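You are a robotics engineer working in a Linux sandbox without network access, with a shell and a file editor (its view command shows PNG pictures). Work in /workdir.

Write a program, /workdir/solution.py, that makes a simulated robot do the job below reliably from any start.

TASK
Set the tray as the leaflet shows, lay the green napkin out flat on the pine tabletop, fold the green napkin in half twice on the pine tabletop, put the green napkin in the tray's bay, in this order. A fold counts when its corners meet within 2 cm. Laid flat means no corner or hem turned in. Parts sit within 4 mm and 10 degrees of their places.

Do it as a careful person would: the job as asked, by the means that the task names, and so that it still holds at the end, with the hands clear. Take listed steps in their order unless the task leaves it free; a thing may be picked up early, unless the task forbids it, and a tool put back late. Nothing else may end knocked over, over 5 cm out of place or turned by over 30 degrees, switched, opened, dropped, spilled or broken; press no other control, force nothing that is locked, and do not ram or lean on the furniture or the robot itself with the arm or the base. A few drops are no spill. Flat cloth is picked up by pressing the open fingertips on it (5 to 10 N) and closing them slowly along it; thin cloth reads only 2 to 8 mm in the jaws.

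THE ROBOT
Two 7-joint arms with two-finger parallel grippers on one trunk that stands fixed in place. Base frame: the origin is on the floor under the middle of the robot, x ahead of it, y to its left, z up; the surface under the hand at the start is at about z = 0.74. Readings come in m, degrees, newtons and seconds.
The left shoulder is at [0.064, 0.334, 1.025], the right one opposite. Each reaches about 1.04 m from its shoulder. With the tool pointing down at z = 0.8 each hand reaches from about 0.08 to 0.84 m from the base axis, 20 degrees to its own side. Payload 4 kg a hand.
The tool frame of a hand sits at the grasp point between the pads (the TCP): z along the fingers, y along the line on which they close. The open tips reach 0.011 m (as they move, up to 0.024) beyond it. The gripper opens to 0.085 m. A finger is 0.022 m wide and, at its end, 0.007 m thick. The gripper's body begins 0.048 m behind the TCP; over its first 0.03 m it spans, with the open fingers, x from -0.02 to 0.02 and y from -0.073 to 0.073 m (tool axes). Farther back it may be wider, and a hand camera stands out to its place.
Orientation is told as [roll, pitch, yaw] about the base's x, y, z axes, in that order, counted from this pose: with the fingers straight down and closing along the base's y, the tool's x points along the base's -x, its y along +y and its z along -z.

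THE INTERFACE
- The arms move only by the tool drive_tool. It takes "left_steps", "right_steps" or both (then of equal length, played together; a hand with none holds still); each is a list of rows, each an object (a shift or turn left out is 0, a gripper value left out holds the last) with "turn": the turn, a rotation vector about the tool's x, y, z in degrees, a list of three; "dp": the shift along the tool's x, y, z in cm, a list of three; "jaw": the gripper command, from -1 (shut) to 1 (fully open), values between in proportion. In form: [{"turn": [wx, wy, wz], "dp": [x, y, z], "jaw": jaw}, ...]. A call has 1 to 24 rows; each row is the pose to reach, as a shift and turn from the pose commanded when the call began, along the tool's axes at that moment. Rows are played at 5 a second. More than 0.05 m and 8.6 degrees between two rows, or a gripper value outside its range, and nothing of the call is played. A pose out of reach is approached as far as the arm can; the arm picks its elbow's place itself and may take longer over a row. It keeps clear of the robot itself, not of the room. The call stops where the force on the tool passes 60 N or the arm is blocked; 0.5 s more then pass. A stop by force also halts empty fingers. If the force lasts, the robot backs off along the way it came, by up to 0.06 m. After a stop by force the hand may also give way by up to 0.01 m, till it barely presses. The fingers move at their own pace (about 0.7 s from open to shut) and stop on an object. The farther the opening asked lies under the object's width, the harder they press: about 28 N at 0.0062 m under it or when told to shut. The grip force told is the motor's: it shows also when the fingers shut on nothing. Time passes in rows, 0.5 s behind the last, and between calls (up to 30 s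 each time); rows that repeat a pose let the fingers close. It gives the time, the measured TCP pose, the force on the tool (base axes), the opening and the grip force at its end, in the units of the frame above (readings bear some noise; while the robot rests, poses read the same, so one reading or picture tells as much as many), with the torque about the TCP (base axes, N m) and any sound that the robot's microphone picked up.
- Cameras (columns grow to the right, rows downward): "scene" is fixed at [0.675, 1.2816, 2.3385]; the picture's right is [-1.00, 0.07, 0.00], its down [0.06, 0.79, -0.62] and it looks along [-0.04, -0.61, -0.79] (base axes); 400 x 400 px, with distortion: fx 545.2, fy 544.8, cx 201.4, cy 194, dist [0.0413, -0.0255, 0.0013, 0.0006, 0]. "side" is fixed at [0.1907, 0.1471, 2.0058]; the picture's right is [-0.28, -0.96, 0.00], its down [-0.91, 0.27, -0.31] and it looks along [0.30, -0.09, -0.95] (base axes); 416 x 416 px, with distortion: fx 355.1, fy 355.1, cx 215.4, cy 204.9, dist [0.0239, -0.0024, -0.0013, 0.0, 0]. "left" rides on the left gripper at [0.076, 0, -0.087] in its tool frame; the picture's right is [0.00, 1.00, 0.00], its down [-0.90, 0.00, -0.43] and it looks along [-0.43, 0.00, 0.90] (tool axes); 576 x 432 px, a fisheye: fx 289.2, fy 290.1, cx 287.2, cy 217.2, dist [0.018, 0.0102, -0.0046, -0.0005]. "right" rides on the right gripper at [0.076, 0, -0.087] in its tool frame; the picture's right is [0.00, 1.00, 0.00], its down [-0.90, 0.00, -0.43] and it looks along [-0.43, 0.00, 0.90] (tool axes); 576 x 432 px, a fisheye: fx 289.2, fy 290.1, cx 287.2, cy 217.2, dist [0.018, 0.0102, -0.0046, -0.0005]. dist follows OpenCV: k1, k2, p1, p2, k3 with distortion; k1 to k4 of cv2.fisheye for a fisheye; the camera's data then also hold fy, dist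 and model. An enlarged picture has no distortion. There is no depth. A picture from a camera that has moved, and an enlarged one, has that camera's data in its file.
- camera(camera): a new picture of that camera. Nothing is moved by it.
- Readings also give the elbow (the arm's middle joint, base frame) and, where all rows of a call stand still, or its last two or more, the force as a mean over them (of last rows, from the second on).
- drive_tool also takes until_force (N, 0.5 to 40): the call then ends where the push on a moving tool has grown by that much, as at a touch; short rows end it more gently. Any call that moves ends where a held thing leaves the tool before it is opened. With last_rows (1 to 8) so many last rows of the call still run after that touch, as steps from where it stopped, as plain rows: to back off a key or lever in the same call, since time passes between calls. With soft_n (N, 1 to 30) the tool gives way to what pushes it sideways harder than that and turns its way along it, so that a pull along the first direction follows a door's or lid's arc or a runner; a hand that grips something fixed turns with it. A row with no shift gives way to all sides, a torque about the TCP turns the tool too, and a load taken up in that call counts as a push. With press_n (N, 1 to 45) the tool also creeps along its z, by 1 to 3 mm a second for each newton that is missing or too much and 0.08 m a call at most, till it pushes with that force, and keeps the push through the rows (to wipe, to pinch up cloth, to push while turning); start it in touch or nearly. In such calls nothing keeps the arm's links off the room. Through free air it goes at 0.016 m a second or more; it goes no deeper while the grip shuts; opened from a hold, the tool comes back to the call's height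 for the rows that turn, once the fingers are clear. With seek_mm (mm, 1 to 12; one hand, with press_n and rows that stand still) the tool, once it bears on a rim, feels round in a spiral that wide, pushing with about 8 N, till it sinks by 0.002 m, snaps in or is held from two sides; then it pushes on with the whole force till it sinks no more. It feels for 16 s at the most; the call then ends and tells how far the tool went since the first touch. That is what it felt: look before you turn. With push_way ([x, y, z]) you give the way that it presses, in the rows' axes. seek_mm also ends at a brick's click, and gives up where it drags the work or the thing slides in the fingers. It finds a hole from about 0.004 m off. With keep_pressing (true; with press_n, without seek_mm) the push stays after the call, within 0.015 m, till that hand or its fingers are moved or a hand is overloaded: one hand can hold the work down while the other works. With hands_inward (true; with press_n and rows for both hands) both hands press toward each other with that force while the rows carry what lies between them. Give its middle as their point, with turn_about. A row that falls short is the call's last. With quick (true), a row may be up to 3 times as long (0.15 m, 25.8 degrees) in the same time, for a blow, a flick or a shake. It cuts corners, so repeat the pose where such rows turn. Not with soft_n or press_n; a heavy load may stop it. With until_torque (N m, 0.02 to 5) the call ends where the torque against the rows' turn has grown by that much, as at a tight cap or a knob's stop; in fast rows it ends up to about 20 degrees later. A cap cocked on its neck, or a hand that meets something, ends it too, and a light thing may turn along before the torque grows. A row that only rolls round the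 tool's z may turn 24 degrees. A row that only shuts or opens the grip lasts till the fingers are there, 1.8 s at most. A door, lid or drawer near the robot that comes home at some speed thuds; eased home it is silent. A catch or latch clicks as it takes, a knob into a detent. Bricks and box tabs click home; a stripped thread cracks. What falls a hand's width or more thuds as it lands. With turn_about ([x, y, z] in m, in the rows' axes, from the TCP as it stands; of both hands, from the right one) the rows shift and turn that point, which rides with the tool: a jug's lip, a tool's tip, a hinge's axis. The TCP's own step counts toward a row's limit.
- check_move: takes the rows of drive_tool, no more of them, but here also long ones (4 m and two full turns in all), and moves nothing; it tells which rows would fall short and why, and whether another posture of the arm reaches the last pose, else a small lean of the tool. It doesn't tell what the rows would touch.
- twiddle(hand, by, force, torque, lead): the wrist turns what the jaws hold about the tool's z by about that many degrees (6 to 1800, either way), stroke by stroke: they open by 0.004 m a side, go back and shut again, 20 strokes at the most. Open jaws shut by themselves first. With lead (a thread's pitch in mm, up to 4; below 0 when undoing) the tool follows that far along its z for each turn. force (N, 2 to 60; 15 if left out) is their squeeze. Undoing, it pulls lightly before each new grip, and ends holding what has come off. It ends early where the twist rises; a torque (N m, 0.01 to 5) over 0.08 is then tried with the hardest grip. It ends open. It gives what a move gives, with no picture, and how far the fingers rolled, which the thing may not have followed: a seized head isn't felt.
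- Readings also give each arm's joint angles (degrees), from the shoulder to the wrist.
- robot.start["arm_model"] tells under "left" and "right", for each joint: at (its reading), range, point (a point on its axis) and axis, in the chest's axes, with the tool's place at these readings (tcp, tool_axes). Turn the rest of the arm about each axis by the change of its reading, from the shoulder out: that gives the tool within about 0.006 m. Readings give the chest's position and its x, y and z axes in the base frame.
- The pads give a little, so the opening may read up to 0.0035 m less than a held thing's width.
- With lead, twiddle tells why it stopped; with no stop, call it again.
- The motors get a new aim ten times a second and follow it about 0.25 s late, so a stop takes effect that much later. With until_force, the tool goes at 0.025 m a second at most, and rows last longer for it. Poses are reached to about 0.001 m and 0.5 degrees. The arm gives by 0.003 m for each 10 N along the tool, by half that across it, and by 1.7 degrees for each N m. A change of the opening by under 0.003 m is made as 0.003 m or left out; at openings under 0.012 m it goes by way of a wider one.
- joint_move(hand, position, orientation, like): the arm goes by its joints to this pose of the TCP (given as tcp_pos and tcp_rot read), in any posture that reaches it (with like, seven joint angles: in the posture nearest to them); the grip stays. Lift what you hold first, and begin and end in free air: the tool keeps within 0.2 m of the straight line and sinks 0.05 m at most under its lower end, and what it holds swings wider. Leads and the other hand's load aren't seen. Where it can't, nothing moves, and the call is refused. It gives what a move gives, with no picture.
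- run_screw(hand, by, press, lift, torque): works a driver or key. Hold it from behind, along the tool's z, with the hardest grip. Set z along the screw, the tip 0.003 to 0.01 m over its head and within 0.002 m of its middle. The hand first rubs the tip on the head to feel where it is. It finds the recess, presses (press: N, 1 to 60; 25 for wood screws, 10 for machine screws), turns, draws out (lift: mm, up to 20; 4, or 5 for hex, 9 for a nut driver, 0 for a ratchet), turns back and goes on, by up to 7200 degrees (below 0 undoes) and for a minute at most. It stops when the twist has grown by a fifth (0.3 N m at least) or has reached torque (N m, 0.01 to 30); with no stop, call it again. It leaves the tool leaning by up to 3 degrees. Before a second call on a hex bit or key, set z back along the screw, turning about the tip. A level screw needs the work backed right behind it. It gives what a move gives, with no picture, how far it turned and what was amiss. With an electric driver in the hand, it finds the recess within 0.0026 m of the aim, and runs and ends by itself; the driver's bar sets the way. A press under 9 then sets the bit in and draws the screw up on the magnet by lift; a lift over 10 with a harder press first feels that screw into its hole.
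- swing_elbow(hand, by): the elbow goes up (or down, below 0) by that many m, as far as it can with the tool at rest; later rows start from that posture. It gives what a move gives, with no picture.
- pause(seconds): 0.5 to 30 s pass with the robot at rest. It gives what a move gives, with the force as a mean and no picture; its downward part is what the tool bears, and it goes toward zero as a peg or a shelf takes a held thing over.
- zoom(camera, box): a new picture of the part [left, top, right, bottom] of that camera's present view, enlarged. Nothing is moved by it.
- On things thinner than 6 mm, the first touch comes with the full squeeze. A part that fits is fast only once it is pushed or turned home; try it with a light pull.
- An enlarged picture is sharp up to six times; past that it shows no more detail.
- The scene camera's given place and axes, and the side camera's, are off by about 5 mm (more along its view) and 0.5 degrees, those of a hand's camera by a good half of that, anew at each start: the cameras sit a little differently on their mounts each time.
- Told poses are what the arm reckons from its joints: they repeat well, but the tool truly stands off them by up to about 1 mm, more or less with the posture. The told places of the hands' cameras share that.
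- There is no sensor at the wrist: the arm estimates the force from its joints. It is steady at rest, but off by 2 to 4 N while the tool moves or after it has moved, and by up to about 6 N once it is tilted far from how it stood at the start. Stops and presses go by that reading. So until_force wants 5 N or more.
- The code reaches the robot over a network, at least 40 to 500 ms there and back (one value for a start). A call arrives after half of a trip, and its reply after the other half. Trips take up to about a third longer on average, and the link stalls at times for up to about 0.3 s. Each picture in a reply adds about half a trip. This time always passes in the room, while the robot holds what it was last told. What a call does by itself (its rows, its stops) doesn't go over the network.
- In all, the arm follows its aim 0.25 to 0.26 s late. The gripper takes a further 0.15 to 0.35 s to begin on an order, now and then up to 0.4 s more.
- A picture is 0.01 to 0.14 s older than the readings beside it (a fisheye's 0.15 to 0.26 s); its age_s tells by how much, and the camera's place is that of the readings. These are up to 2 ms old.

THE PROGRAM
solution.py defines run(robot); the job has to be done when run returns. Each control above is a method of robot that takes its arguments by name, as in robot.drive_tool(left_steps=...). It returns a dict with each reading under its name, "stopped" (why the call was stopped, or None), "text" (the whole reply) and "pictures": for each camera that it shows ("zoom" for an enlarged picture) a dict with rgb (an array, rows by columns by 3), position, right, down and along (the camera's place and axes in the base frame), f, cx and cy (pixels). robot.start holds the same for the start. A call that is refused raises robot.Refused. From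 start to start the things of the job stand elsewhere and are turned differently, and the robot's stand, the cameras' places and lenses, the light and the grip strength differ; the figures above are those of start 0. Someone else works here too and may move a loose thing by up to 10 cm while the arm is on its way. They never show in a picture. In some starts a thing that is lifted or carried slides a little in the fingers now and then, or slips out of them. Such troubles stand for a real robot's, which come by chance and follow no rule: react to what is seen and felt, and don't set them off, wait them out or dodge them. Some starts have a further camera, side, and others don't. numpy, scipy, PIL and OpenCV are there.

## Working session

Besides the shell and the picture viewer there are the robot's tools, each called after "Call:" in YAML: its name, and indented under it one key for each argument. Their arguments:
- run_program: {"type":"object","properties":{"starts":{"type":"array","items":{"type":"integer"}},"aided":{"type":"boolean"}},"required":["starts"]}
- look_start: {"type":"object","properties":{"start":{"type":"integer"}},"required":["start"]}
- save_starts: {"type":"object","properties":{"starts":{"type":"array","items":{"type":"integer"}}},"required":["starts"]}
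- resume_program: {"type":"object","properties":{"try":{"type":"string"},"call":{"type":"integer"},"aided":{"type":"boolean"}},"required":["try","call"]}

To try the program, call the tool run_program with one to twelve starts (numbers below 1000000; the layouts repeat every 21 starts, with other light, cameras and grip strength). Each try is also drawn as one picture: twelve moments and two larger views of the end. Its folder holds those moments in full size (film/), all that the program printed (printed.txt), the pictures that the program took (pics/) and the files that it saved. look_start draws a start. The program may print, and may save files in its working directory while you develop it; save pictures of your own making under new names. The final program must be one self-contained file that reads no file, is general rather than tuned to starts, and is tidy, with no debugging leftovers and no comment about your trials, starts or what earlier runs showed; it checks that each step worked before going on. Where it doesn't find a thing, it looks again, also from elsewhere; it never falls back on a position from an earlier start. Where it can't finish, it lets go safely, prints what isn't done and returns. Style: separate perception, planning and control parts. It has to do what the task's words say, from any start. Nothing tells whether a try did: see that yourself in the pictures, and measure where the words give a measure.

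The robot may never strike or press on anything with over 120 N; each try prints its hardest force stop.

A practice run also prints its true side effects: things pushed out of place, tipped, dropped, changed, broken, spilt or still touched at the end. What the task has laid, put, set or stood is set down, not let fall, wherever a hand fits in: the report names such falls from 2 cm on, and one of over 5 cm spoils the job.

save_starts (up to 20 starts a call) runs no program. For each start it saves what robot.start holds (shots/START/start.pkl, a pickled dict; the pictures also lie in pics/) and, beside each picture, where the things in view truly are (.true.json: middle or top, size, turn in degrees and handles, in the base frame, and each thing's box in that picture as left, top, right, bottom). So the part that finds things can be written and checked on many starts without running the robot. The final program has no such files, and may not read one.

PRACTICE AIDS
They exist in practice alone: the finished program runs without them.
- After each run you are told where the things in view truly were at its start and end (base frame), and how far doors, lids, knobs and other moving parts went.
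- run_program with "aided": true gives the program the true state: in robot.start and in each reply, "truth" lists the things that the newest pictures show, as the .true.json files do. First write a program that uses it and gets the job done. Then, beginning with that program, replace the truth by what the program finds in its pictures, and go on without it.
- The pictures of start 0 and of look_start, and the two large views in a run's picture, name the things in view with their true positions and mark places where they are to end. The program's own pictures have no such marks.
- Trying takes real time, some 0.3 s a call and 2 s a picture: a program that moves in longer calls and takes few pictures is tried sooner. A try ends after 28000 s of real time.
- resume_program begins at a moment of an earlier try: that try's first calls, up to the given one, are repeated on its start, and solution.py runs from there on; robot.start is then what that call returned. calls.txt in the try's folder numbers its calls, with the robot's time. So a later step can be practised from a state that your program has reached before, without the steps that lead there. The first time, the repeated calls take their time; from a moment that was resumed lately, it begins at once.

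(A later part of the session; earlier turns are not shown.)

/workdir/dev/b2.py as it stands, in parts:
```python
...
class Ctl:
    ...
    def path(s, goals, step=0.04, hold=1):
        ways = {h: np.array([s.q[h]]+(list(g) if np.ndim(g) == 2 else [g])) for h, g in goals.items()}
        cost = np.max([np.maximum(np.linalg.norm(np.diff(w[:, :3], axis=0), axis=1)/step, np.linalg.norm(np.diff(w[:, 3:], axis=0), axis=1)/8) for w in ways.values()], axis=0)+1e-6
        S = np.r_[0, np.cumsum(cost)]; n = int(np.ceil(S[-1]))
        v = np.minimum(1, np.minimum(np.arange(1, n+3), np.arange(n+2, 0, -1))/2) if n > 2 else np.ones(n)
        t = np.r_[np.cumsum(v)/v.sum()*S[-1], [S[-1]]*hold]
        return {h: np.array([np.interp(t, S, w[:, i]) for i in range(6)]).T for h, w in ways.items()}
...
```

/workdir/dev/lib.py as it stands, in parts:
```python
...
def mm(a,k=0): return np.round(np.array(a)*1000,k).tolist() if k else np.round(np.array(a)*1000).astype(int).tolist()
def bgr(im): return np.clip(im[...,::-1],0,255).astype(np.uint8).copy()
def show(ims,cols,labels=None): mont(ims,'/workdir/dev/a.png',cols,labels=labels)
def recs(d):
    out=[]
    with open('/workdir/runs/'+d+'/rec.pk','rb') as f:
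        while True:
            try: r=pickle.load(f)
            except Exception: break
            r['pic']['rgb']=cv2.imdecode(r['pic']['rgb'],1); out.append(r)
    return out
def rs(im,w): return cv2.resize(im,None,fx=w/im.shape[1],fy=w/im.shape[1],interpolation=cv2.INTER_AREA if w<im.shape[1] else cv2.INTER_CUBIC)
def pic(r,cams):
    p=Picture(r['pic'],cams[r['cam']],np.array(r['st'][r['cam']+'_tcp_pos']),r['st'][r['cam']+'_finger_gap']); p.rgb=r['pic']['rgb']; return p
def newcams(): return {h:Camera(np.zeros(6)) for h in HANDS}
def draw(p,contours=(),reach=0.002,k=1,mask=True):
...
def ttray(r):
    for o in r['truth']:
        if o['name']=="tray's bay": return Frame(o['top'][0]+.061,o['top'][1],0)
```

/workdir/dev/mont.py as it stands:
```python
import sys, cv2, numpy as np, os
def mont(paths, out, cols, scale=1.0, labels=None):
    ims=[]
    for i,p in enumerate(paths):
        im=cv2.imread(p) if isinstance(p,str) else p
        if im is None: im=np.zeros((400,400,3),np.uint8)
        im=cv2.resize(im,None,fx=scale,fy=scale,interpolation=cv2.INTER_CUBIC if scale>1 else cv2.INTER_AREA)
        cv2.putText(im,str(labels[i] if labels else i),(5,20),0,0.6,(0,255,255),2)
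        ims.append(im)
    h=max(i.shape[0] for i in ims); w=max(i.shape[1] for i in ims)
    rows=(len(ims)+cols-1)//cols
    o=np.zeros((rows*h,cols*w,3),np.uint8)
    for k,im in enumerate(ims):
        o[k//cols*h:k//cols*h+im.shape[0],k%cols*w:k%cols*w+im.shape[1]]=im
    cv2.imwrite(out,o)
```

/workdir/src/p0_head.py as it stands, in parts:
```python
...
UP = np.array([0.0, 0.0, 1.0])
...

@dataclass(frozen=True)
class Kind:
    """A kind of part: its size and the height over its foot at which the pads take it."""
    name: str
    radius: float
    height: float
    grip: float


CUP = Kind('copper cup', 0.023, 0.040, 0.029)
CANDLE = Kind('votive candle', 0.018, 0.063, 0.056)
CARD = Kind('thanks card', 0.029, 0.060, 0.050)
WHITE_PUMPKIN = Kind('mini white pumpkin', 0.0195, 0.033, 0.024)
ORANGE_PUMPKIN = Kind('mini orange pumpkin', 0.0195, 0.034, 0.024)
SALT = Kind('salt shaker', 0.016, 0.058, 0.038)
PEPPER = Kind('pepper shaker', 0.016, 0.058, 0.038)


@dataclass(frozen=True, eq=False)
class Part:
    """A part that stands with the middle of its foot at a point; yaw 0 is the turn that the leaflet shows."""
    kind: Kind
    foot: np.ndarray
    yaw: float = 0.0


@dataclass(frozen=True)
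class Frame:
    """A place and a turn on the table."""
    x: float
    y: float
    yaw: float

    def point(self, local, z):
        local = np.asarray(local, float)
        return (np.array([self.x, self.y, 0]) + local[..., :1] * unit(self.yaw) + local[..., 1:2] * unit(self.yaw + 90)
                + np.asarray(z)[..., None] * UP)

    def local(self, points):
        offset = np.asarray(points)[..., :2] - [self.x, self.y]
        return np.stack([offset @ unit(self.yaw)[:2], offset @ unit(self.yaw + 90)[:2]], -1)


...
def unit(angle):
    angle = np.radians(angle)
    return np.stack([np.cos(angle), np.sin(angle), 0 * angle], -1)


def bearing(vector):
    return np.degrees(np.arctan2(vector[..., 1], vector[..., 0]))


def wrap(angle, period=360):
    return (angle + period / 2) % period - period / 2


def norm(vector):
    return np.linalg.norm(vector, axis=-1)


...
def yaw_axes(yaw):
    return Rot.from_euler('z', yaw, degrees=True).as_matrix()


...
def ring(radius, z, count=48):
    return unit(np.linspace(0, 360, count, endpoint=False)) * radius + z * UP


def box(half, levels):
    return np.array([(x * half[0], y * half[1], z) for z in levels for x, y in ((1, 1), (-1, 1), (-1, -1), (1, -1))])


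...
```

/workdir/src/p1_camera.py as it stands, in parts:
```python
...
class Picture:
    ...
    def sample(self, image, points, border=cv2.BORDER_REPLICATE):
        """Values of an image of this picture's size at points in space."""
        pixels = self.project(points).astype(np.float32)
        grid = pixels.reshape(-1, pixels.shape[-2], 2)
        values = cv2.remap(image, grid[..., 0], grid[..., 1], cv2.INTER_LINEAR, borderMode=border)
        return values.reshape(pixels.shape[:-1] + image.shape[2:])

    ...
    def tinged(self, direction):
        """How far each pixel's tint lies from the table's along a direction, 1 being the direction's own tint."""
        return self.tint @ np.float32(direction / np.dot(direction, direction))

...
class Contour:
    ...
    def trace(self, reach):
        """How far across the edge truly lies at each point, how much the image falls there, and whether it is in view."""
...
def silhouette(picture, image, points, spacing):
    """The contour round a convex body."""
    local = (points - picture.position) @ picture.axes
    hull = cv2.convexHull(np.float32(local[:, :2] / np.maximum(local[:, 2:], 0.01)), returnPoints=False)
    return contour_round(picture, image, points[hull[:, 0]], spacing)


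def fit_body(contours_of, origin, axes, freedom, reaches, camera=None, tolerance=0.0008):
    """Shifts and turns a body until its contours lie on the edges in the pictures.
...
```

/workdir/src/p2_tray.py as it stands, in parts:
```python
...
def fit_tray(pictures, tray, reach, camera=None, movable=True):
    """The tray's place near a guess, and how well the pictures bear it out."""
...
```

View /workdir/dev/a.png

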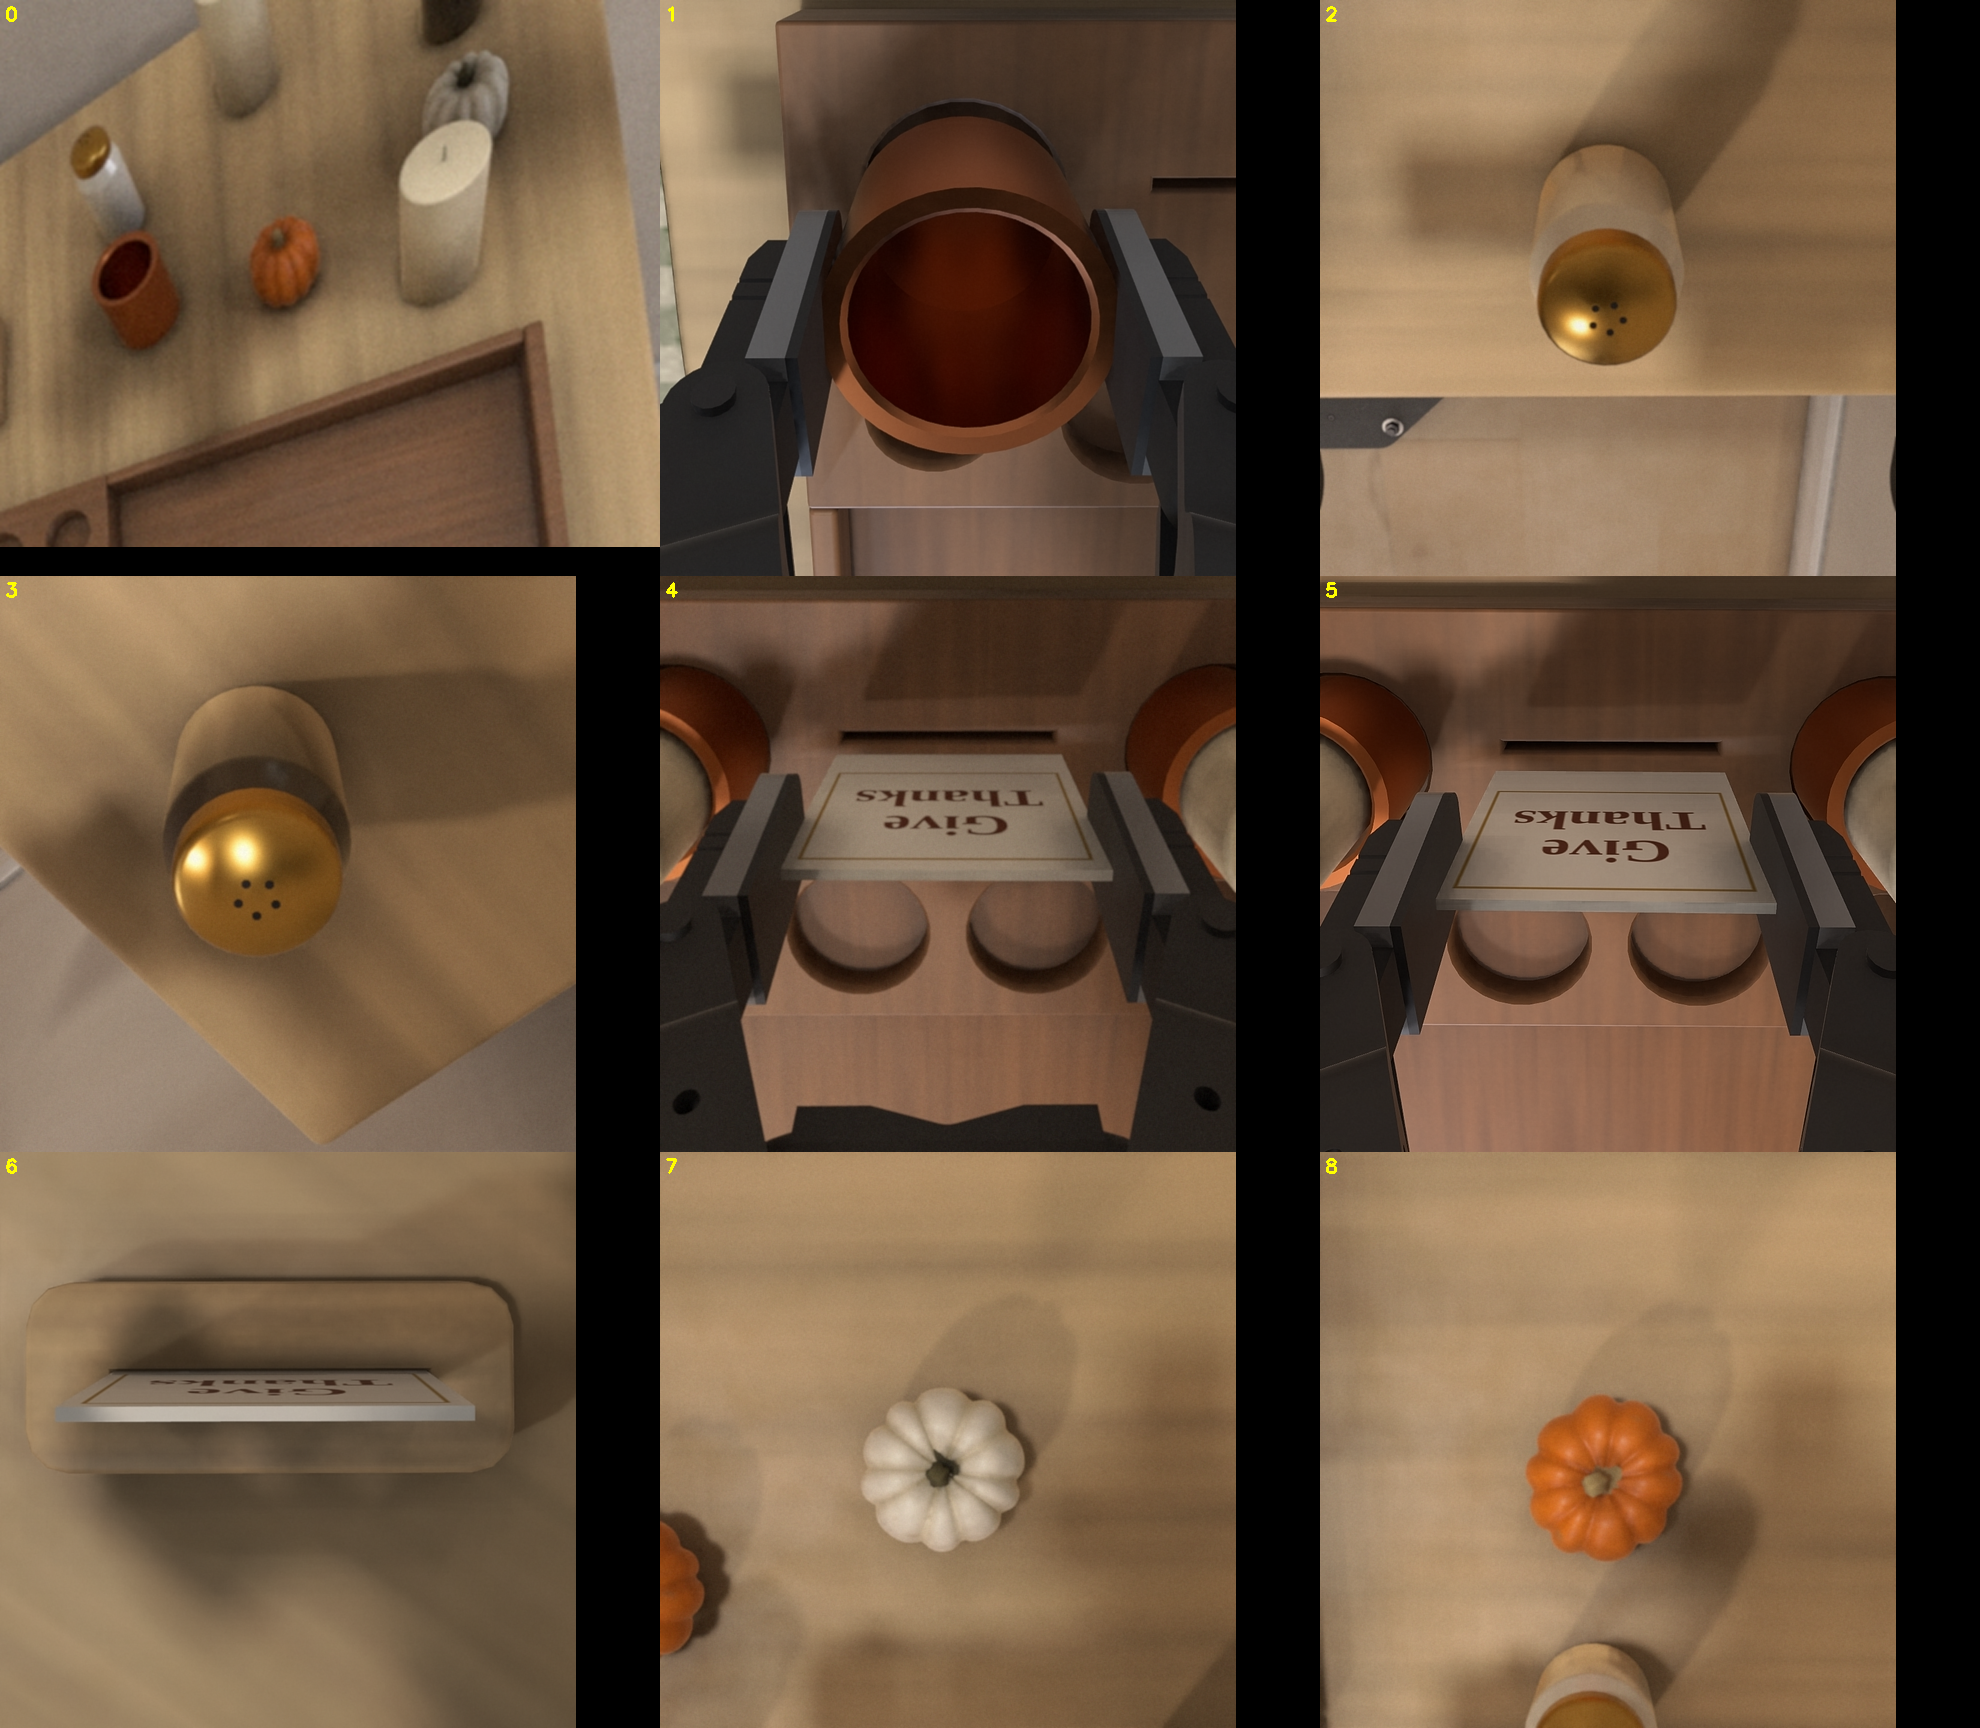

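```bash
cd /workdir && python3 - <<'EOF'
s=open('/workdir/src/p0_head.py').read()
a=s.index('@dataclass(frozen=True)\nclass Kind'); b=s.index('@dataclass(frozen=True)\nclass Frame')
s=s[:a]+'''@dataclass(frozen=True)
class Kind:
    """A kind of part. grip is the height at which the pads take it; profile gives the radii and heights of what
    shows the tint; grooves are the bearings of a pumpkin's grooves as it stands in the leaflet."""
    name: str
    radius: float
    height: float
    grip: float
    tint: tuple
    profile: tuple = ()
    grooves: tuple = ()


PUMPKIN_PROFILE = ((0.009, 0.0005), (0.015, 0.005), (0.0182, 0.011), (0.0192, 0.017), (0.0182, 0.023), (0.015, 0.029), (0.009, 0.033))
CAP_PROFILE = ((0.0140, 0.048), (0.0140, 0.053), (0.011, 0.056), (0.006, 0.0577))
CUP = Kind('copper cup', 0.023, 0.040, 0.029, (0.30, 0.15), ((0.023, 0.0), (0.023, 0.038), (0.020, 0.040)))
CANDLE = Kind('votive candle', 0.018, 0.063, 0.056, (-0.07, -0.06), ((0.018, 0.0), (0.018, 0.063)))
CARD = Kind('thanks card', 0.029, 0.060, 0.050, (-0.08, -0.10))
WHITE_PUMPKIN = Kind('mini white pumpkin', 0.0195, 0.033, 0.024, (-0.08, -0.09), PUMPKIN_PROFILE)
ORANGE_PUMPKIN = Kind('mini orange pumpkin', 0.0195, 0.034, 0.024, (0.35, 0.35), PUMPKIN_PROFILE)
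SALT = Kind('salt shaker', 0.016, 0.058, 0.038, (0.03, 0.35), CAP_PROFILE)
PEPPER = Kind('pepper shaker', 0.016, 0.058, 0.038, (0.03, 0.35), CAP_PROFILE)


@dataclass(frozen=True, eq=False)
class Part:
    """A part with the middle of its foot at a point; unturned axes are as the leaflet shows it."""
    kind: Kind
    foot: np.ndarray
    axes: np.ndarray
    support: float = 1.0

    @property
    def yaw(self):
        return bearing(self.axes[:, 0])

    def points(self, local):
        return self.foot + local @ self.axes.T


'''+s[b:]
open('/workdir/src/p0_head.py','w').write(s)
EOF
cat > src/p3_parts.py <<'EOF'


def shape_of(kind):
    if kind is CARD:
        return box((0.001, CARD.radius), [0, CARD.height])
    return np.vstack([ring(radius, z) for radius, z in kind.profile])


def part_contours(picture, part, hidden=0.0):
    """The edges of a part's tint, leaving out what lies under a height over its foot."""
    image = np.clip(picture.tinged(np.array(part.kind.tint)), -0.7, 1.3)
    shape = shape_of(part.kind)
    shape[:, 2] = np.maximum(shape[:, 2], hidden)
    return [silhouette(picture, image, part.points(shape), 0.0012)]


def fit_part(picture, part, freedom, reach, hidden=0.0):
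    """A part's place near a guess."""
    origin, axes, support = fit_body(
        lambda *place: part_contours(picture, Part(part.kind, *place), hidden), part.foot, part.axes, np.array(freedom),
        np.r_[np.geomspace(reach, 0.002, 4), 0.0015], tolerance=0.0012)
    return Part(part.kind, origin, axes, support)
EOF
cat >> dev/lib.py <<'EOF'
KINDS={k.name:k for k in (CUP,CANDLE,CARD,WHITE_PUMPKIN,ORANGE_PUMPKIN,SALT,PEPPER)}
ABB={k.name.split()[-2][:4]+k.name.split()[-1][:3]:k for k in KINDS.values()}
def calib(R):
    C=newcams(); ps=[pic(r,C) for r in R[:6]]; g,sup=fit_tray(ps,ttray(R[0]),0.008,C['right']); return C,g
def truth_part(r,kind,near=None):
    os_=[o for o in r['truth'] if o['name']==kind.name]
    if not os_: return None
    if near is None:
        d=r['pic']; A=np.c_[d['right'],d['down'],d['along']]
        def off(o): l=(np.array(o['centre'])-d['position'])@A; return norm(l[:2]/l[2]*d['f']+[d['cx']-288,d['cy']-288])+1000*l[2]
        o=min(os_,key=off)
    else: o=min(os_,key=lambda o:norm(np.array(o['centre'][:2])-near[:2]))
    return Part(kind,np.r_[o['centre'][:2],o['foot_top_z'][0]],yaw_axes(o['yaw']+90),o['tilt'])
STARTS=(0,2,5,8,11,12,13,16)
EOF
cat > dev/t6.py <<'EOF'
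import sys,time; sys.path.insert(0,'/workdir/dev')
from lib import *
from collections import defaultdict
D=defaultdict(list); ims=[]; lab=[]
for s in STARTS:
    R=recs('027_start%d'%s); C,g=calib(R); T=ttray(R[0]); E=np.array([g.x-T.x,g.y-T.y,0])
    for r in R[8:]:
        if ' ' not in r['tag']: continue
        st,nm=r['tag'].split(); k=ABB[nm]; t=truth_part(r,k)
        if t is None or t.support>3: continue
        p=pic(r,C); held=st in('held','aim'); hid=0
        if st=='set': hid=0.036 if k is CANDLE else 0.010
        if st in('look','pre'): hid=0.063 if k is CANDLE else 0.010 if k is CARD else 0
        f=fit_part(p,t,[.01,.01,0,0,0,10*(k is CARD)],0.005,hid)
        c=part_contours(p,f,hid)[0]; o,fa,se=c.trace(0.0015); ok=se&(fa>.25)
        hd=-p.axes[:,1]*[1,1,0]; hd/=norm(hd); e=f.foot-t.foot-E
        D[nm,st].append([e@hd*1000,np.cross(UP,hd)@e*1000,f.support,np.median(o[ok])*1000 if ok.any() else 0,wrap(f.yaw-t.yaw)])
        if s==int(sys.argv[1]): ims.append(rs(draw(p,[c],.0015),250)); lab.append(r['tag'])
for k,v in D.items(): v=np.array(v); print(k,len(v),'mean',v.mean(0).round(2),'sd',v.std(0).round(2),'minsup',v[:,2].min().round(2))
show(ims,8,lab)
EOF
python3 dev/t6.py 16
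```

```text
('coppcup', 'look') 16 mean [ 0.09 -0.94  0.64  0.21  0.  ] sd [0.61 0.77 0.05 0.15 0.  ] minsup 0.55
('coppcup', 'pre') 18 mean [-1.53 -0.12  0.68  0.21  0.  ] sd [1.13 0.51 0.18 0.14 0.  ] minsup 0.0
('coppcup', 'held') 15 mean [-2.25 -0.22  0.62  0.08  0.  ] sd [1.17 0.68 0.14 0.19 0.  ] minsup 0.45
('coppcup', 'aim') 15 mean [-1.81 -0.44  0.64  0.    0.  ] sd [1.53 0.53 0.12 0.11 0.  ] minsup 0.5
('coppcup', 'set') 15 mean [-0.08 -0.74  0.73  0.15  0.  ] sd [1.56 0.48 0.07 0.13 0.  ] minsup 0.59
('votican', 'look') 16 mean [-0.61 -0.18  0.98  0.11  0.  ] sd [0.68 0.53 0.1  0.05 0.  ] minsup 0.61
('votican', 'pre') 16 mean [-0.89 -0.2   0.98  0.08  0.  ] sd [0.61 0.45 0.03 0.07 0.  ] minsup 0.9
('votican', 'held') 16 mean [-0.56 -0.07  0.69  0.04  0.  ] sd [2.33 0.66 0.27 0.08 0.  ] minsup 0.11
('votican', 'aim') 16 mean [-1.07 -0.32  0.98  0.02  0.  ] sd [0.55 0.38 0.02 0.1  0.  ] minsup 0.93
('votican', 'set') 16 mean [-0.89 -0.27  0.99 -0.01  0.  ] sd [0.59 0.28 0.02 0.1  0.  ] minsup 0.95
('thancar', 'look') 8 mean [-0.65 -0.29  0.99  0.23  0.25] sd [0.52 0.45 0.01 0.07 0.21] minsup 0.98
('thancar', 'pre') 6 mean [-1.15 -0.46  1.    0.22  0.12] sd [0.29 0.52 0.   0.08 0.31] minsup 1.0
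('thancar', 'held') 6 mean [-1.95 -1.05  0.94  0.13  0.16] sd [0.26 0.59 0.06 0.07 0.38] minsup 0.86
('thancar', 'aim') 6 mean [-1.68 -0.55  0.92  0.13 -0.  ] sd [0.6  0.5  0.14 0.16 0.22] minsup 0.61
('thancar', 'set') 5 mean [-0.71 -0.58  0.82  0.18  0.25] sd [0.52 0.26 0.16 0.17 0.52] minsup 0.61
('whitpum', 'look') 6 mean [-0.94  0.17  0.86  0.26  0.  ] sd [0.47 0.63 0.04 0.06 0.  ] minsup 0.8
('whitpum', 'pre') 6 mean [-0.97 -0.66  0.7   0.33  0.  ] sd [0.33 0.7  0.05 0.18 0.  ] minsup 0.64
('whitpum', 'held') 6 mean [-1.87 -0.7   0.53  0.11  0.  ] sd [1.46 0.87 0.13 0.11 0.  ] minsup 0.33
('whitpum', 'aim') 6 mean [-1.65 -1.03  0.66  0.33  0.  ] sd [0.95 0.76 0.13 0.16 0.  ] minsup 0.49
('whitpum', 'set') 5 mean [-1.05 -0.37  0.83  0.5   0.  ] sd [0.37 0.34 0.06 0.11 0.  ] minsup 0.73
('oranpum', 'look') 6 mean [-0.82 -0.12  0.87 -0.07  0.  ] sd [0.17 0.24 0.01 0.05 0.  ] minsup 0.86
('oranpum', 'pre') 6 mean [-1.71 -0.47  0.89  0.23  0.  ] sd [0.55 0.25 0.04 0.1  0.  ] minsup 0.83
('oranpum', 'held') 6 mean [-1.49 -0.28  0.74  0.2   0.  ] sd [0.52 0.5  0.03 0.14 0.  ] minsup 0.7
('oranpum', 'aim') 6 mean [-0.98 -0.15  0.74  0.24  0.  ] sd [0.77 0.34 0.04 0.19 0.  ] minsup 0.69
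('oranpum', 'set') 6 mean [-0.83 -0.78  0.8   0.4   0.  ] sd [0.53 0.56 0.03 0.07 0.  ] minsup 0.77
('saltsha', 'look') 6 mean [-0.69 -0.23  0.92 -0.59  0.  ] sd [0.71 0.55 0.09 0.08 0.  ] minsup 0.75
('saltsha', 'pre') 6 mean [-1.58 -0.1   0.92 -0.3   0.  ] sd [0.66 0.33 0.08 0.11 0.  ] minsup 0.77
('saltsha', 'held') 6 mean [-2.15 -0.09  0.87 -0.07  0.  ] sd [0.41 0.44 0.1  0.17 0.  ] minsup 0.71
('saltsha', 'aim') 6 mean [-1.53 -0.09  0.82 -0.09  0.  ] sd [0.39 0.44 0.12 0.13 0.  ] minsup 0.69
('saltsha', 'set') 6 mean [-1.59  0.25  0.87 -0.33  0.  ] sd [0.77 0.37 0.09 0.13 0.  ] minsup 0.77
('peppsha', 'look') 6 mean [-0.61  0.15  1.   -0.45  0.  ] sd [0.52 0.53 0.   0.11 0.  ] minsup 1.0
('peppsha', 'pre') 6 mean [-0.98  0.19  0.99 -0.19  0.  ] sd [0.73 0.28 0.02 0.1  0.  ] minsup 0.94
('peppsha', 'held') 6 mean [-1.72 -0.07  0.99  0.09  0.  ] sd [0.4  0.4  0.01 0.07 0.  ] minsup 0.98
('peppsha', 'aim') 6 mean [-1.46 -0.18  1.    0.06  0.  ] sd [0.59 0.43 0.01 0.07 0.  ] minsup 0.98
('peppsha', 'set') 6 mean [-0.97  0.07  0.98 -0.24  0.  ] sd [0.34 0.64 0.03 0.08 0.  ] minsup 0.92
```

View /workdir/dev/a.png

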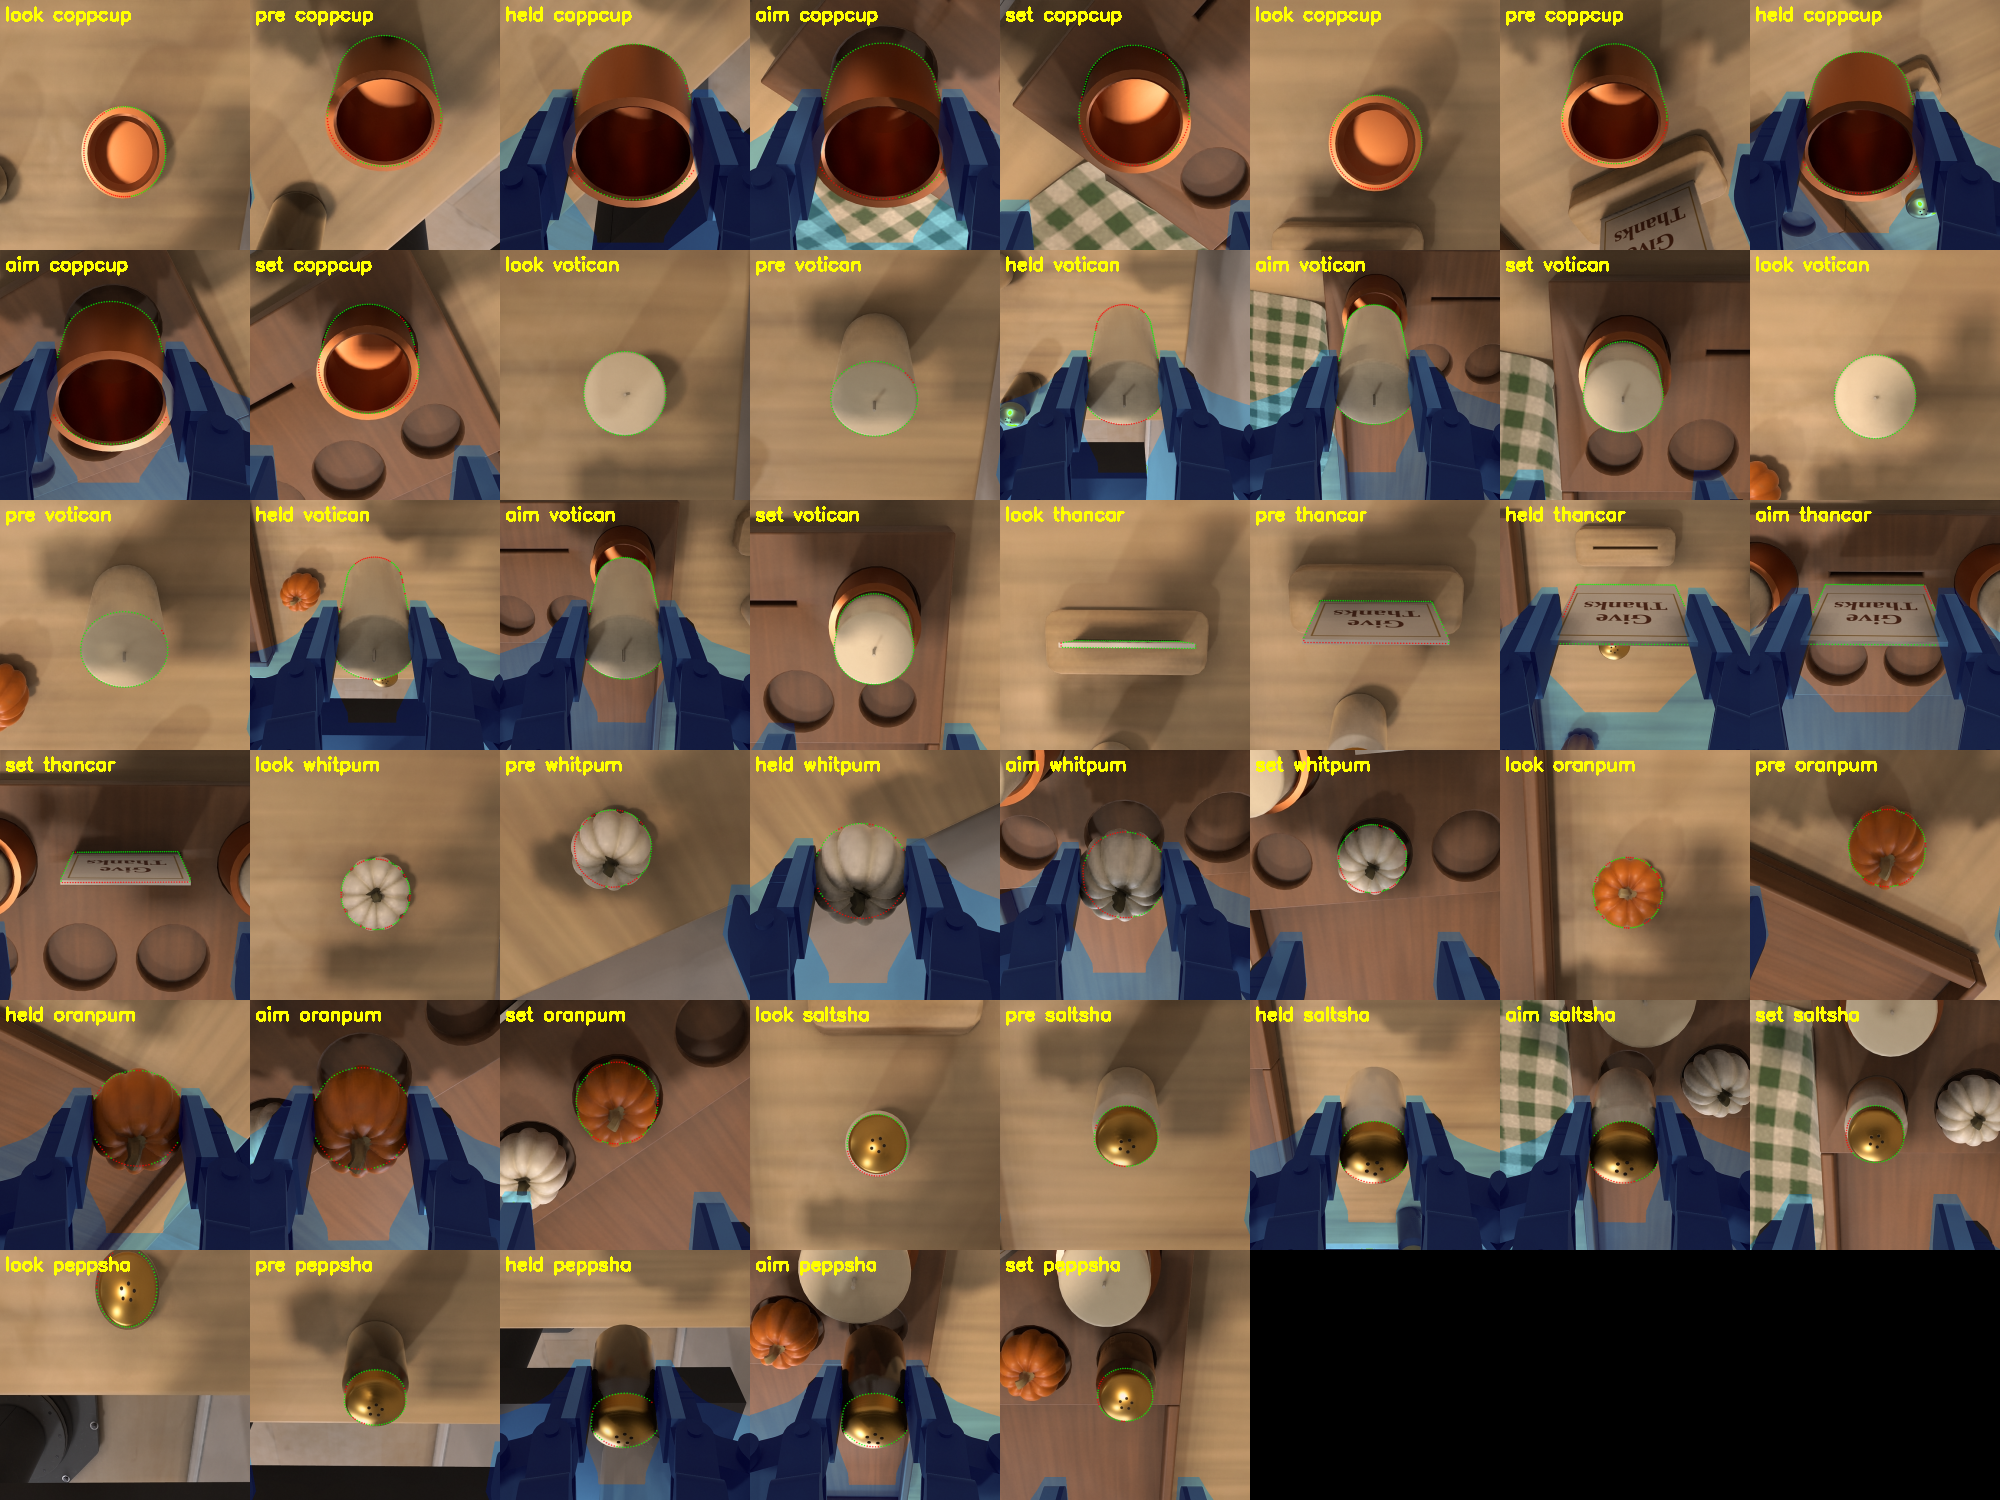

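```bash
cd /workdir && python3 - <<'EOF'
s=open('/workdir/src/p0_head.py').read()
s=s.replace("((0.023, 0.0), (0.023, 0.038), (0.020, 0.040))","((0.023, 0.0), (0.0245, 0.0385), (0.021, 0.040))")
s=s.replace("((0.0140, 0.048), (0.0140, 0.053), (0.011, 0.056), (0.006, 0.0577))","((0.0135, 0.047), (0.0135, 0.052), (0.011, 0.056), (0.006, 0.058))")
open('/workdir/src/p0_head.py','w').write(s)
s=open('/workdir/dev/lib.py').read()
s=s.replace("g,sup=fit_tray(ps,ttray(R[0]),0.008,C['right']); return C,g","g,sup=fit_tray(ps,ttray(R[0]),0.008,C['right']); ps=[pic(r,C) for r in R[:6]+[r for r in R if r['tag'].startswith('aim')][:1]]; g,sup=fit_tray(ps,g,0.003,C['right']); return C,g")
open('/workdir/dev/lib.py','w').write(s)
EOF
cat > dev/t7.py <<'EOF'
import sys,time; sys.path.insert(0,'/workdir/dev')
from lib import *
from collections import defaultdict
D=defaultdict(list); Z=defaultdict(list)
for s in STARTS:
    R=recs('027_start%d'%s); C,g=calib(R); T=ttray(R[0]); E=np.array([g.x-T.x,g.y-T.y,0]); print(s,mm(C['right'].mount,1),mm(E,1))
    for r in R[8:]:
        if ' ' not in r['tag']: continue
        st,nm=r['tag'].split(); k=ABB[nm]; t=truth_part(r,k)
        if t is None or t.support>3 or st=='held': continue
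        p=pic(r,C); hid=0
        if st=='set': hid=0.036 if k is CANDLE else 0.010
        if st in('look','pre'): hid=0.063 if k is CANDLE else 0.010 if k is CARD else 0
        f=fit_part(p,t,[.01,.01,0,0,0,10*(k is CARD)],0.005,hid)
        c=part_contours(p,f,hid)[0]; o,fa,se=c.trace(0.002); ok=se&(fa>.25)
        hd=-p.axes[:,1]*[1,1,0]; hd/=norm(hd); e=f.foot-t.foot-E
        if st in('aim','set') and ttray(r):
            T2=ttray(r); g2,su=fit_tray([p],Frame(T2.x+E[0],T2.y+E[1],g.yaw),0.003); w=g2.local(f.foot); e2=g2.point(w,0)-T2.point(w,0)
            if norm(np.array([T2.x-T.x,T2.y-T.y]))<1e-4: D[nm,st+'rel'].append([(f.foot-t.foot-e2)@hd*1000,np.cross(UP,hd)@(f.foot-t.foot-e2)*1000,su,g2.yaw]); D['tray',st].append([(e2-E)@hd*1000,np.cross(UP,hd)@(e2-E)*1000,su,g2.yaw])
        D[nm,st].append([e@hd*1000,np.cross(UP,hd)@e*1000,f.support,wrap(f.yaw-t.yaw)])
        Z[nm].append(np.c_[c.points[:,2]-f.foot[2],c.across[:,2],o][ok])
for k,v in D.items():
    v=np.array(v)
    if k[1] not in ('set',) or k[0]=='tray': print(k,len(v),'med',np.median(v,0).round(2),'sd',v.std(0).round(2),'minsup',v[:,2].min().round(2))
for k,v in Z.items():
    v=np.vstack(v); zz=np.round(v[:,0]/.006); print(k,[(int(z*6),mm(np.median(v[zz==z,2]),1)) for z in np.unique(zz) if (zz==z).sum()>30])
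EOF
python3 dev/t7.py
```

```text
0 [0.1, 3.5, -8.8, 5.7, 6.5, 0.6] [-0.6, -0.7, 0.0]
2 [0.1, -0.8, -6.5, 2.4, 1.1, -4.8] [-0.1, 0.4, 0.0]
5 [2.3, 4.5, -3.2, 1.5, 9.5, -3.7] [-0.5, -0.6, 0.0]
8 [1.4, -1.2, 0.3, 0.6, 4.1, -1.1] [0.6, -0.1, 0.0]
11 [-3.4, -2.3, 5.8, -2.4, 3.8, -1.0] [0.4, 0.1, 0.0]
12 [-2.7, -1.2, -6.4, 0.1, 3.9, 2.3] [-0.1, -0.4, 0.0]
13 [-1.6, -0.7, -0.3, -4.2, 4.9, 0.5] [1.4, 0.7, 0.0]
16 [0.6, -1.3, -5.4, -1.8, 1.1, -1.7] [-0.3, -1.2, 0.0]
('coppcup', 'look') 16 med [-0.12  0.86  0.55  0.  ] sd [0.65 0.54 0.12 0.  ] minsup 0.45
('coppcup', 'pre') 18 med [-0.79  0.02  0.86  0.  ] sd [0.66 0.56 0.22 0.  ] minsup 0.0
('coppcup', 'aimrel') 13 med [0.08 0.28 0.58 0.25] sd [0.57 0.43 0.09 0.49] minsup 0.44
('tray', 'aim') 42 med [-1.2  -0.67  0.58  0.02] sd [0.39 0.46 0.1  0.41] minsup 0.41
('coppcup', 'aim') 15 med [-1.18 -0.37  0.73  0.  ] sd [0.57 0.37 0.11 0.  ] minsup 0.57
('coppcup', 'setrel') 11 med [1.2  0.26 0.77 0.09] sd [0.72 0.45 0.07 0.16] minsup 0.66
('tray', 'set') 38 med [-0.67 -0.77  0.72  0.05] sd [0.6  0.41 0.07 0.22] minsup 0.56
('votican', 'look') 16 med [-0.5  -0.06  1.    0.  ] sd [0.68 0.54 0.1  0.  ] minsup 0.61
('votican', 'pre') 16 med [-0.89 -0.26  0.99  0.  ] sd [0.61 0.45 0.03 0.  ] minsup 0.9
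('votican', 'aimrel') 12 med [-0.26  0.05  0.56  0.06] sd [0.47 0.45 0.09 0.17] minsup 0.41
('votican', 'aim') 16 med [-1.07 -0.4   0.99  0.  ] sd [0.54 0.38 0.02 0.  ] minsup 0.93
('votican', 'setrel') 12 med [0.13 0.51 0.72 0.05] sd [0.36 0.39 0.05 0.12] minsup 0.66
('thancar', 'look') 8 med [-0.54 -0.27  0.99  0.28] sd [0.52 0.45 0.01 0.21] minsup 0.98
('thancar', 'pre') 6 med [-0.98 -0.43  1.    0.03] sd [0.3  0.52 0.   0.31] minsup 1.0
('thancar', 'aimrel') 5 med [-0.23  0.11  0.59 -0.  ] sd [0.68 0.67 0.13 0.07] minsup 0.51
('thancar', 'aim') 6 med [-1.56 -0.41  0.99 -0.02] sd [0.59 0.5  0.14 0.22] minsup 0.62
('thancar', 'setrel') 3 med [ 0.44  0.09  0.69 -0.06] sd [0.76 0.5  0.11 0.04] minsup 0.56
('whitpum', 'look') 6 med [-0.66  0.4   0.86  0.  ] sd [0.48 0.62 0.04 0.  ] minsup 0.8
('whitpum', 'pre') 6 med [-1.07 -0.61  0.69  0.  ] sd [0.31 0.7  0.05 0.  ] minsup 0.64
('whitpum', 'aimrel') 3 med [-0.99 -1.2   0.59 -0.06] sd [0.49 0.63 0.03 0.56] minsup 0.57
('whitpum', 'aim') 6 med [-1.61 -1.32  0.64  0.  ] sd [0.94 0.77 0.12 0.  ] minsup 0.49
('whitpum', 'setrel') 3 med [-0.9   0.47  0.66 -0.47] sd [0.28 0.38 0.06 0.31] minsup 0.63
('oranpum', 'look') 6 med [-0.69 -0.2   0.87  0.  ] sd [0.18 0.24 0.01 0.  ] minsup 0.86
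('oranpum', 'pre') 6 med [-1.75 -0.48  0.89  0.  ] sd [0.57 0.25 0.04 0.  ] minsup 0.83
('oranpum', 'aimrel') 3 med [-0.21  0.96  0.63 -0.31] sd [0.36 0.51 0.01 0.14] minsup 0.6
('oranpum', 'aim') 6 med [-1.15 -0.24  0.75  0.  ] sd [0.78 0.42 0.05 0.  ] minsup 0.69
('oranpum', 'setrel') 3 med [-1.14  0.04  0.74  0.01] sd [0.52 0.53 0.02 0.11] minsup 0.71
('saltsha', 'look') 6 med [-0.59 -0.46  1.    0.  ] sd [0.3  0.4  0.01 0.  ] minsup 0.99
('saltsha', 'pre') 6 med [-1.46 -0.34  0.96  0.  ] sd [0.42 0.19 0.04 0.  ] minsup 0.91
('saltsha', 'aimrel') 3 med [-0.94  0.81  0.46  0.69] sd [0.48 0.08 0.01 0.28] minsup 0.45
('saltsha', 'aim') 6 med [-1.76 -0.01  0.77  0.  ] sd [0.55 0.42 0.12 0.  ] minsup 0.72
('saltsha', 'setrel') 3 med [-1.13  0.63  0.6   0.18] sd [0.54 0.06 0.07 0.02] minsup 0.59
('peppsha', 'look') 6 med [-0.3   0.09  1.    0.  ] sd [0.15 0.54 0.   0.  ] minsup 1.0
('peppsha', 'pre') 6 med [-1.5   0.12  1.    0.  ] sd [0.79 0.28 0.02 0.  ] minsup 0.94
('peppsha', 'aimrel') 3 med [-0.49 -0.18  0.48 -0.12] sd [0.71 0.72 0.06 0.4 ] minsup 0.44
('peppsha', 'aim') 6 med [-1.49 -0.31  0.97  0.  ] sd [0.55 0.35 0.08 0.  ] minsup 0.79
('peppsha', 'setrel') 3 med [-1.46  0.6   0.7   0.07] sd [0.36 0.22 0.03 0.02] minsup 0.69
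coppcup [(0, 0.1), (6, 0.0), (12, 0.3), (18, -0.3), (24, -0.6), (30, -0.8), (36, -0.2)]
votican [(0, -0.1), (6, 0.2), (12, 0.3), (18, 0.3), (24, 0.4), (30, 0.4), (36, -0.0), (42, 0.1), (48, 0.1), (54, 0.0), (60, 0.1), (66, 0.0)]
thancar [(0, 0.0), (12, 0.1), (18, 0.1), (24, 0.1), (30, 0.1), (36, 0.1), (42, 0.1), (48, 0.1), (54, 0.1), (60, 0.5)]
whitpum [(12, 0.3), (18, 0.3), (24, 0.6), (30, 1.1)]
oranpum [(12, 0.4), (18, -0.0), (24, 0.5), (30, 0.8)]
saltsha [(48, 0.0), (54, 0.0)]
peppsha [(48, 0.2), (54, 0.1)]
```

```bash
cd /workdir && python3 - <<'EOF'
s=open('/workdir/src/p0_head.py').read()
s=s.replace("(0.0245, 0.0385)","(0.0241, 0.0385)")
s=s.replace("((0.009, 0.0005), (0.015, 0.005), (0.0182, 0.011), (0.0192, 0.017), (0.0182, 0.023), (0.015, 0.029), (0.009, 0.033))","((0.009, 0.0), (0.015, 0.005), (0.0185, 0.011), (0.0193, 0.018), (0.0186, 0.024), (0.016, 0.030), (0.010, 0.034))")
open('/workdir/src/p0_head.py','w').write(s)
EOF
cat > dev/t7.py <<'EOF'
import sys,time; sys.path.insert(0,'/workdir/dev')
from lib import *
from collections import defaultdict
D=defaultdict(list); ims=[]; lab=[]
for s in STARTS:
    R=recs('027_start%d'%s); C,g=calib(R); T=ttray(R[0]); E=np.array([g.x-T.x,g.y-T.y,0])
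    for r in R[8:]:
        if ' ' not in r['tag']: continue
        st,nm=r['tag'].split(); k=ABB[nm]; t=truth_part(r,k)
        if t is None or t.support>3: continue
        p=pic(r,C); hd=-p.axes[:,1]*[1,1,0]; hd/=norm(hd)
        if st=='aim':
            f=fit_part(p,t,[.01,.01,.02,0,0,10*(k is CARD)],0.004); e=f.foot-t.foot-E
            D[nm].append([e@hd*1000,np.cross(UP,hd)@e*1000,e[2]*1000,f.support])
            if k is CARD:
                f=fit_part(p,t,[.01,.01,.02,5,10,10],0.004); e=f.foot-t.foot-E; D['card6'].append(np.r_[e@hd*1000,np.cross(UP,hd)@e*1000,e[2]*1000,f.support,Rot.from_matrix(f.axes).as_rotvec(degrees=True),t.support])
        if st=='look' and 'pum' in nm:
            f=fit_part(p,t,[.01,.01,0,0,0,0],0.004); a=np.r_[0:360:1.]; rr=np.r_[.001:.021:.0002]
            z=np.interp(rr,[0,.005,.01,.016,.0186,.0193],[.036,.032,.034,.030,.024,.018])
            P=f.foot+unit(a+t.yaw)[None]*rr[:,None,None]+z[:,None,None]*UP
            ims.append(rs(bgr(p.sample(p.rgb.astype(np.float32),P)),720)); lab.append('%d %d'%(s,t.yaw))
for k,v in D.items(): v=np.array(v); print(k,len(v),'med',np.median(v,0).round(2),'sd',v.std(0).round(2))
print(np.array(D['card6']).round(1))
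show(ims,2,lab)
EOF
python3 dev/t7.py
```

```text
coppcup 15 med [-0.29 -0.33  3.06  0.94] sd [1.01 0.47 1.65 0.1 ]
votican 16 med [-0.99 -0.39 -0.11  0.99] sd [0.4  0.37 0.66 0.02]
thancar 6 med [-0.48 -0.74  3.36  1.  ] sd [1.37 0.68 3.46 0.02]
card6 6 med [-0.47 -0.58  3.67  1.   -0.49 -0.01  0.31  1.  ] sd [0.94 0.41 0.51 0.   0.56 0.36 0.28 0.37]
whitpum 6 med [-0.46  0.02  1.74  0.89] sd [0.79 0.55 0.65 0.05]
oranpum 6 med [-0.72 -0.1   0.64  0.9 ] sd [0.67 0.14 0.27 0.01]
saltsha 6 med [-0.8   0.04  2.03  0.78] sd [2.12 0.42 3.19 0.12]
peppsha 6 med [ 0.48 -0.25  2.43  0.98] sd [1.65 0.42 1.94 0.02]
[[-0.7 -1.   3.7  1.  -1.   0.1  0.2  1. ]
 [-1.1  0.1  3.7  1.   0.5 -0.2  0.4  1. ]
 [-2.3 -0.5  4.5  1.  -0.3  0.8  0.3  1. ]
 [ 0.4 -0.7  4.1  1.  -0.3 -0.4 -0.1  0. ]
 [ 0.4 -0.2  3.2  1.  -0.7 -0.   0.9  1. ]
 [-0.3 -1.1  3.   1.  -1.2 -0.   0.3  1. ]]
```

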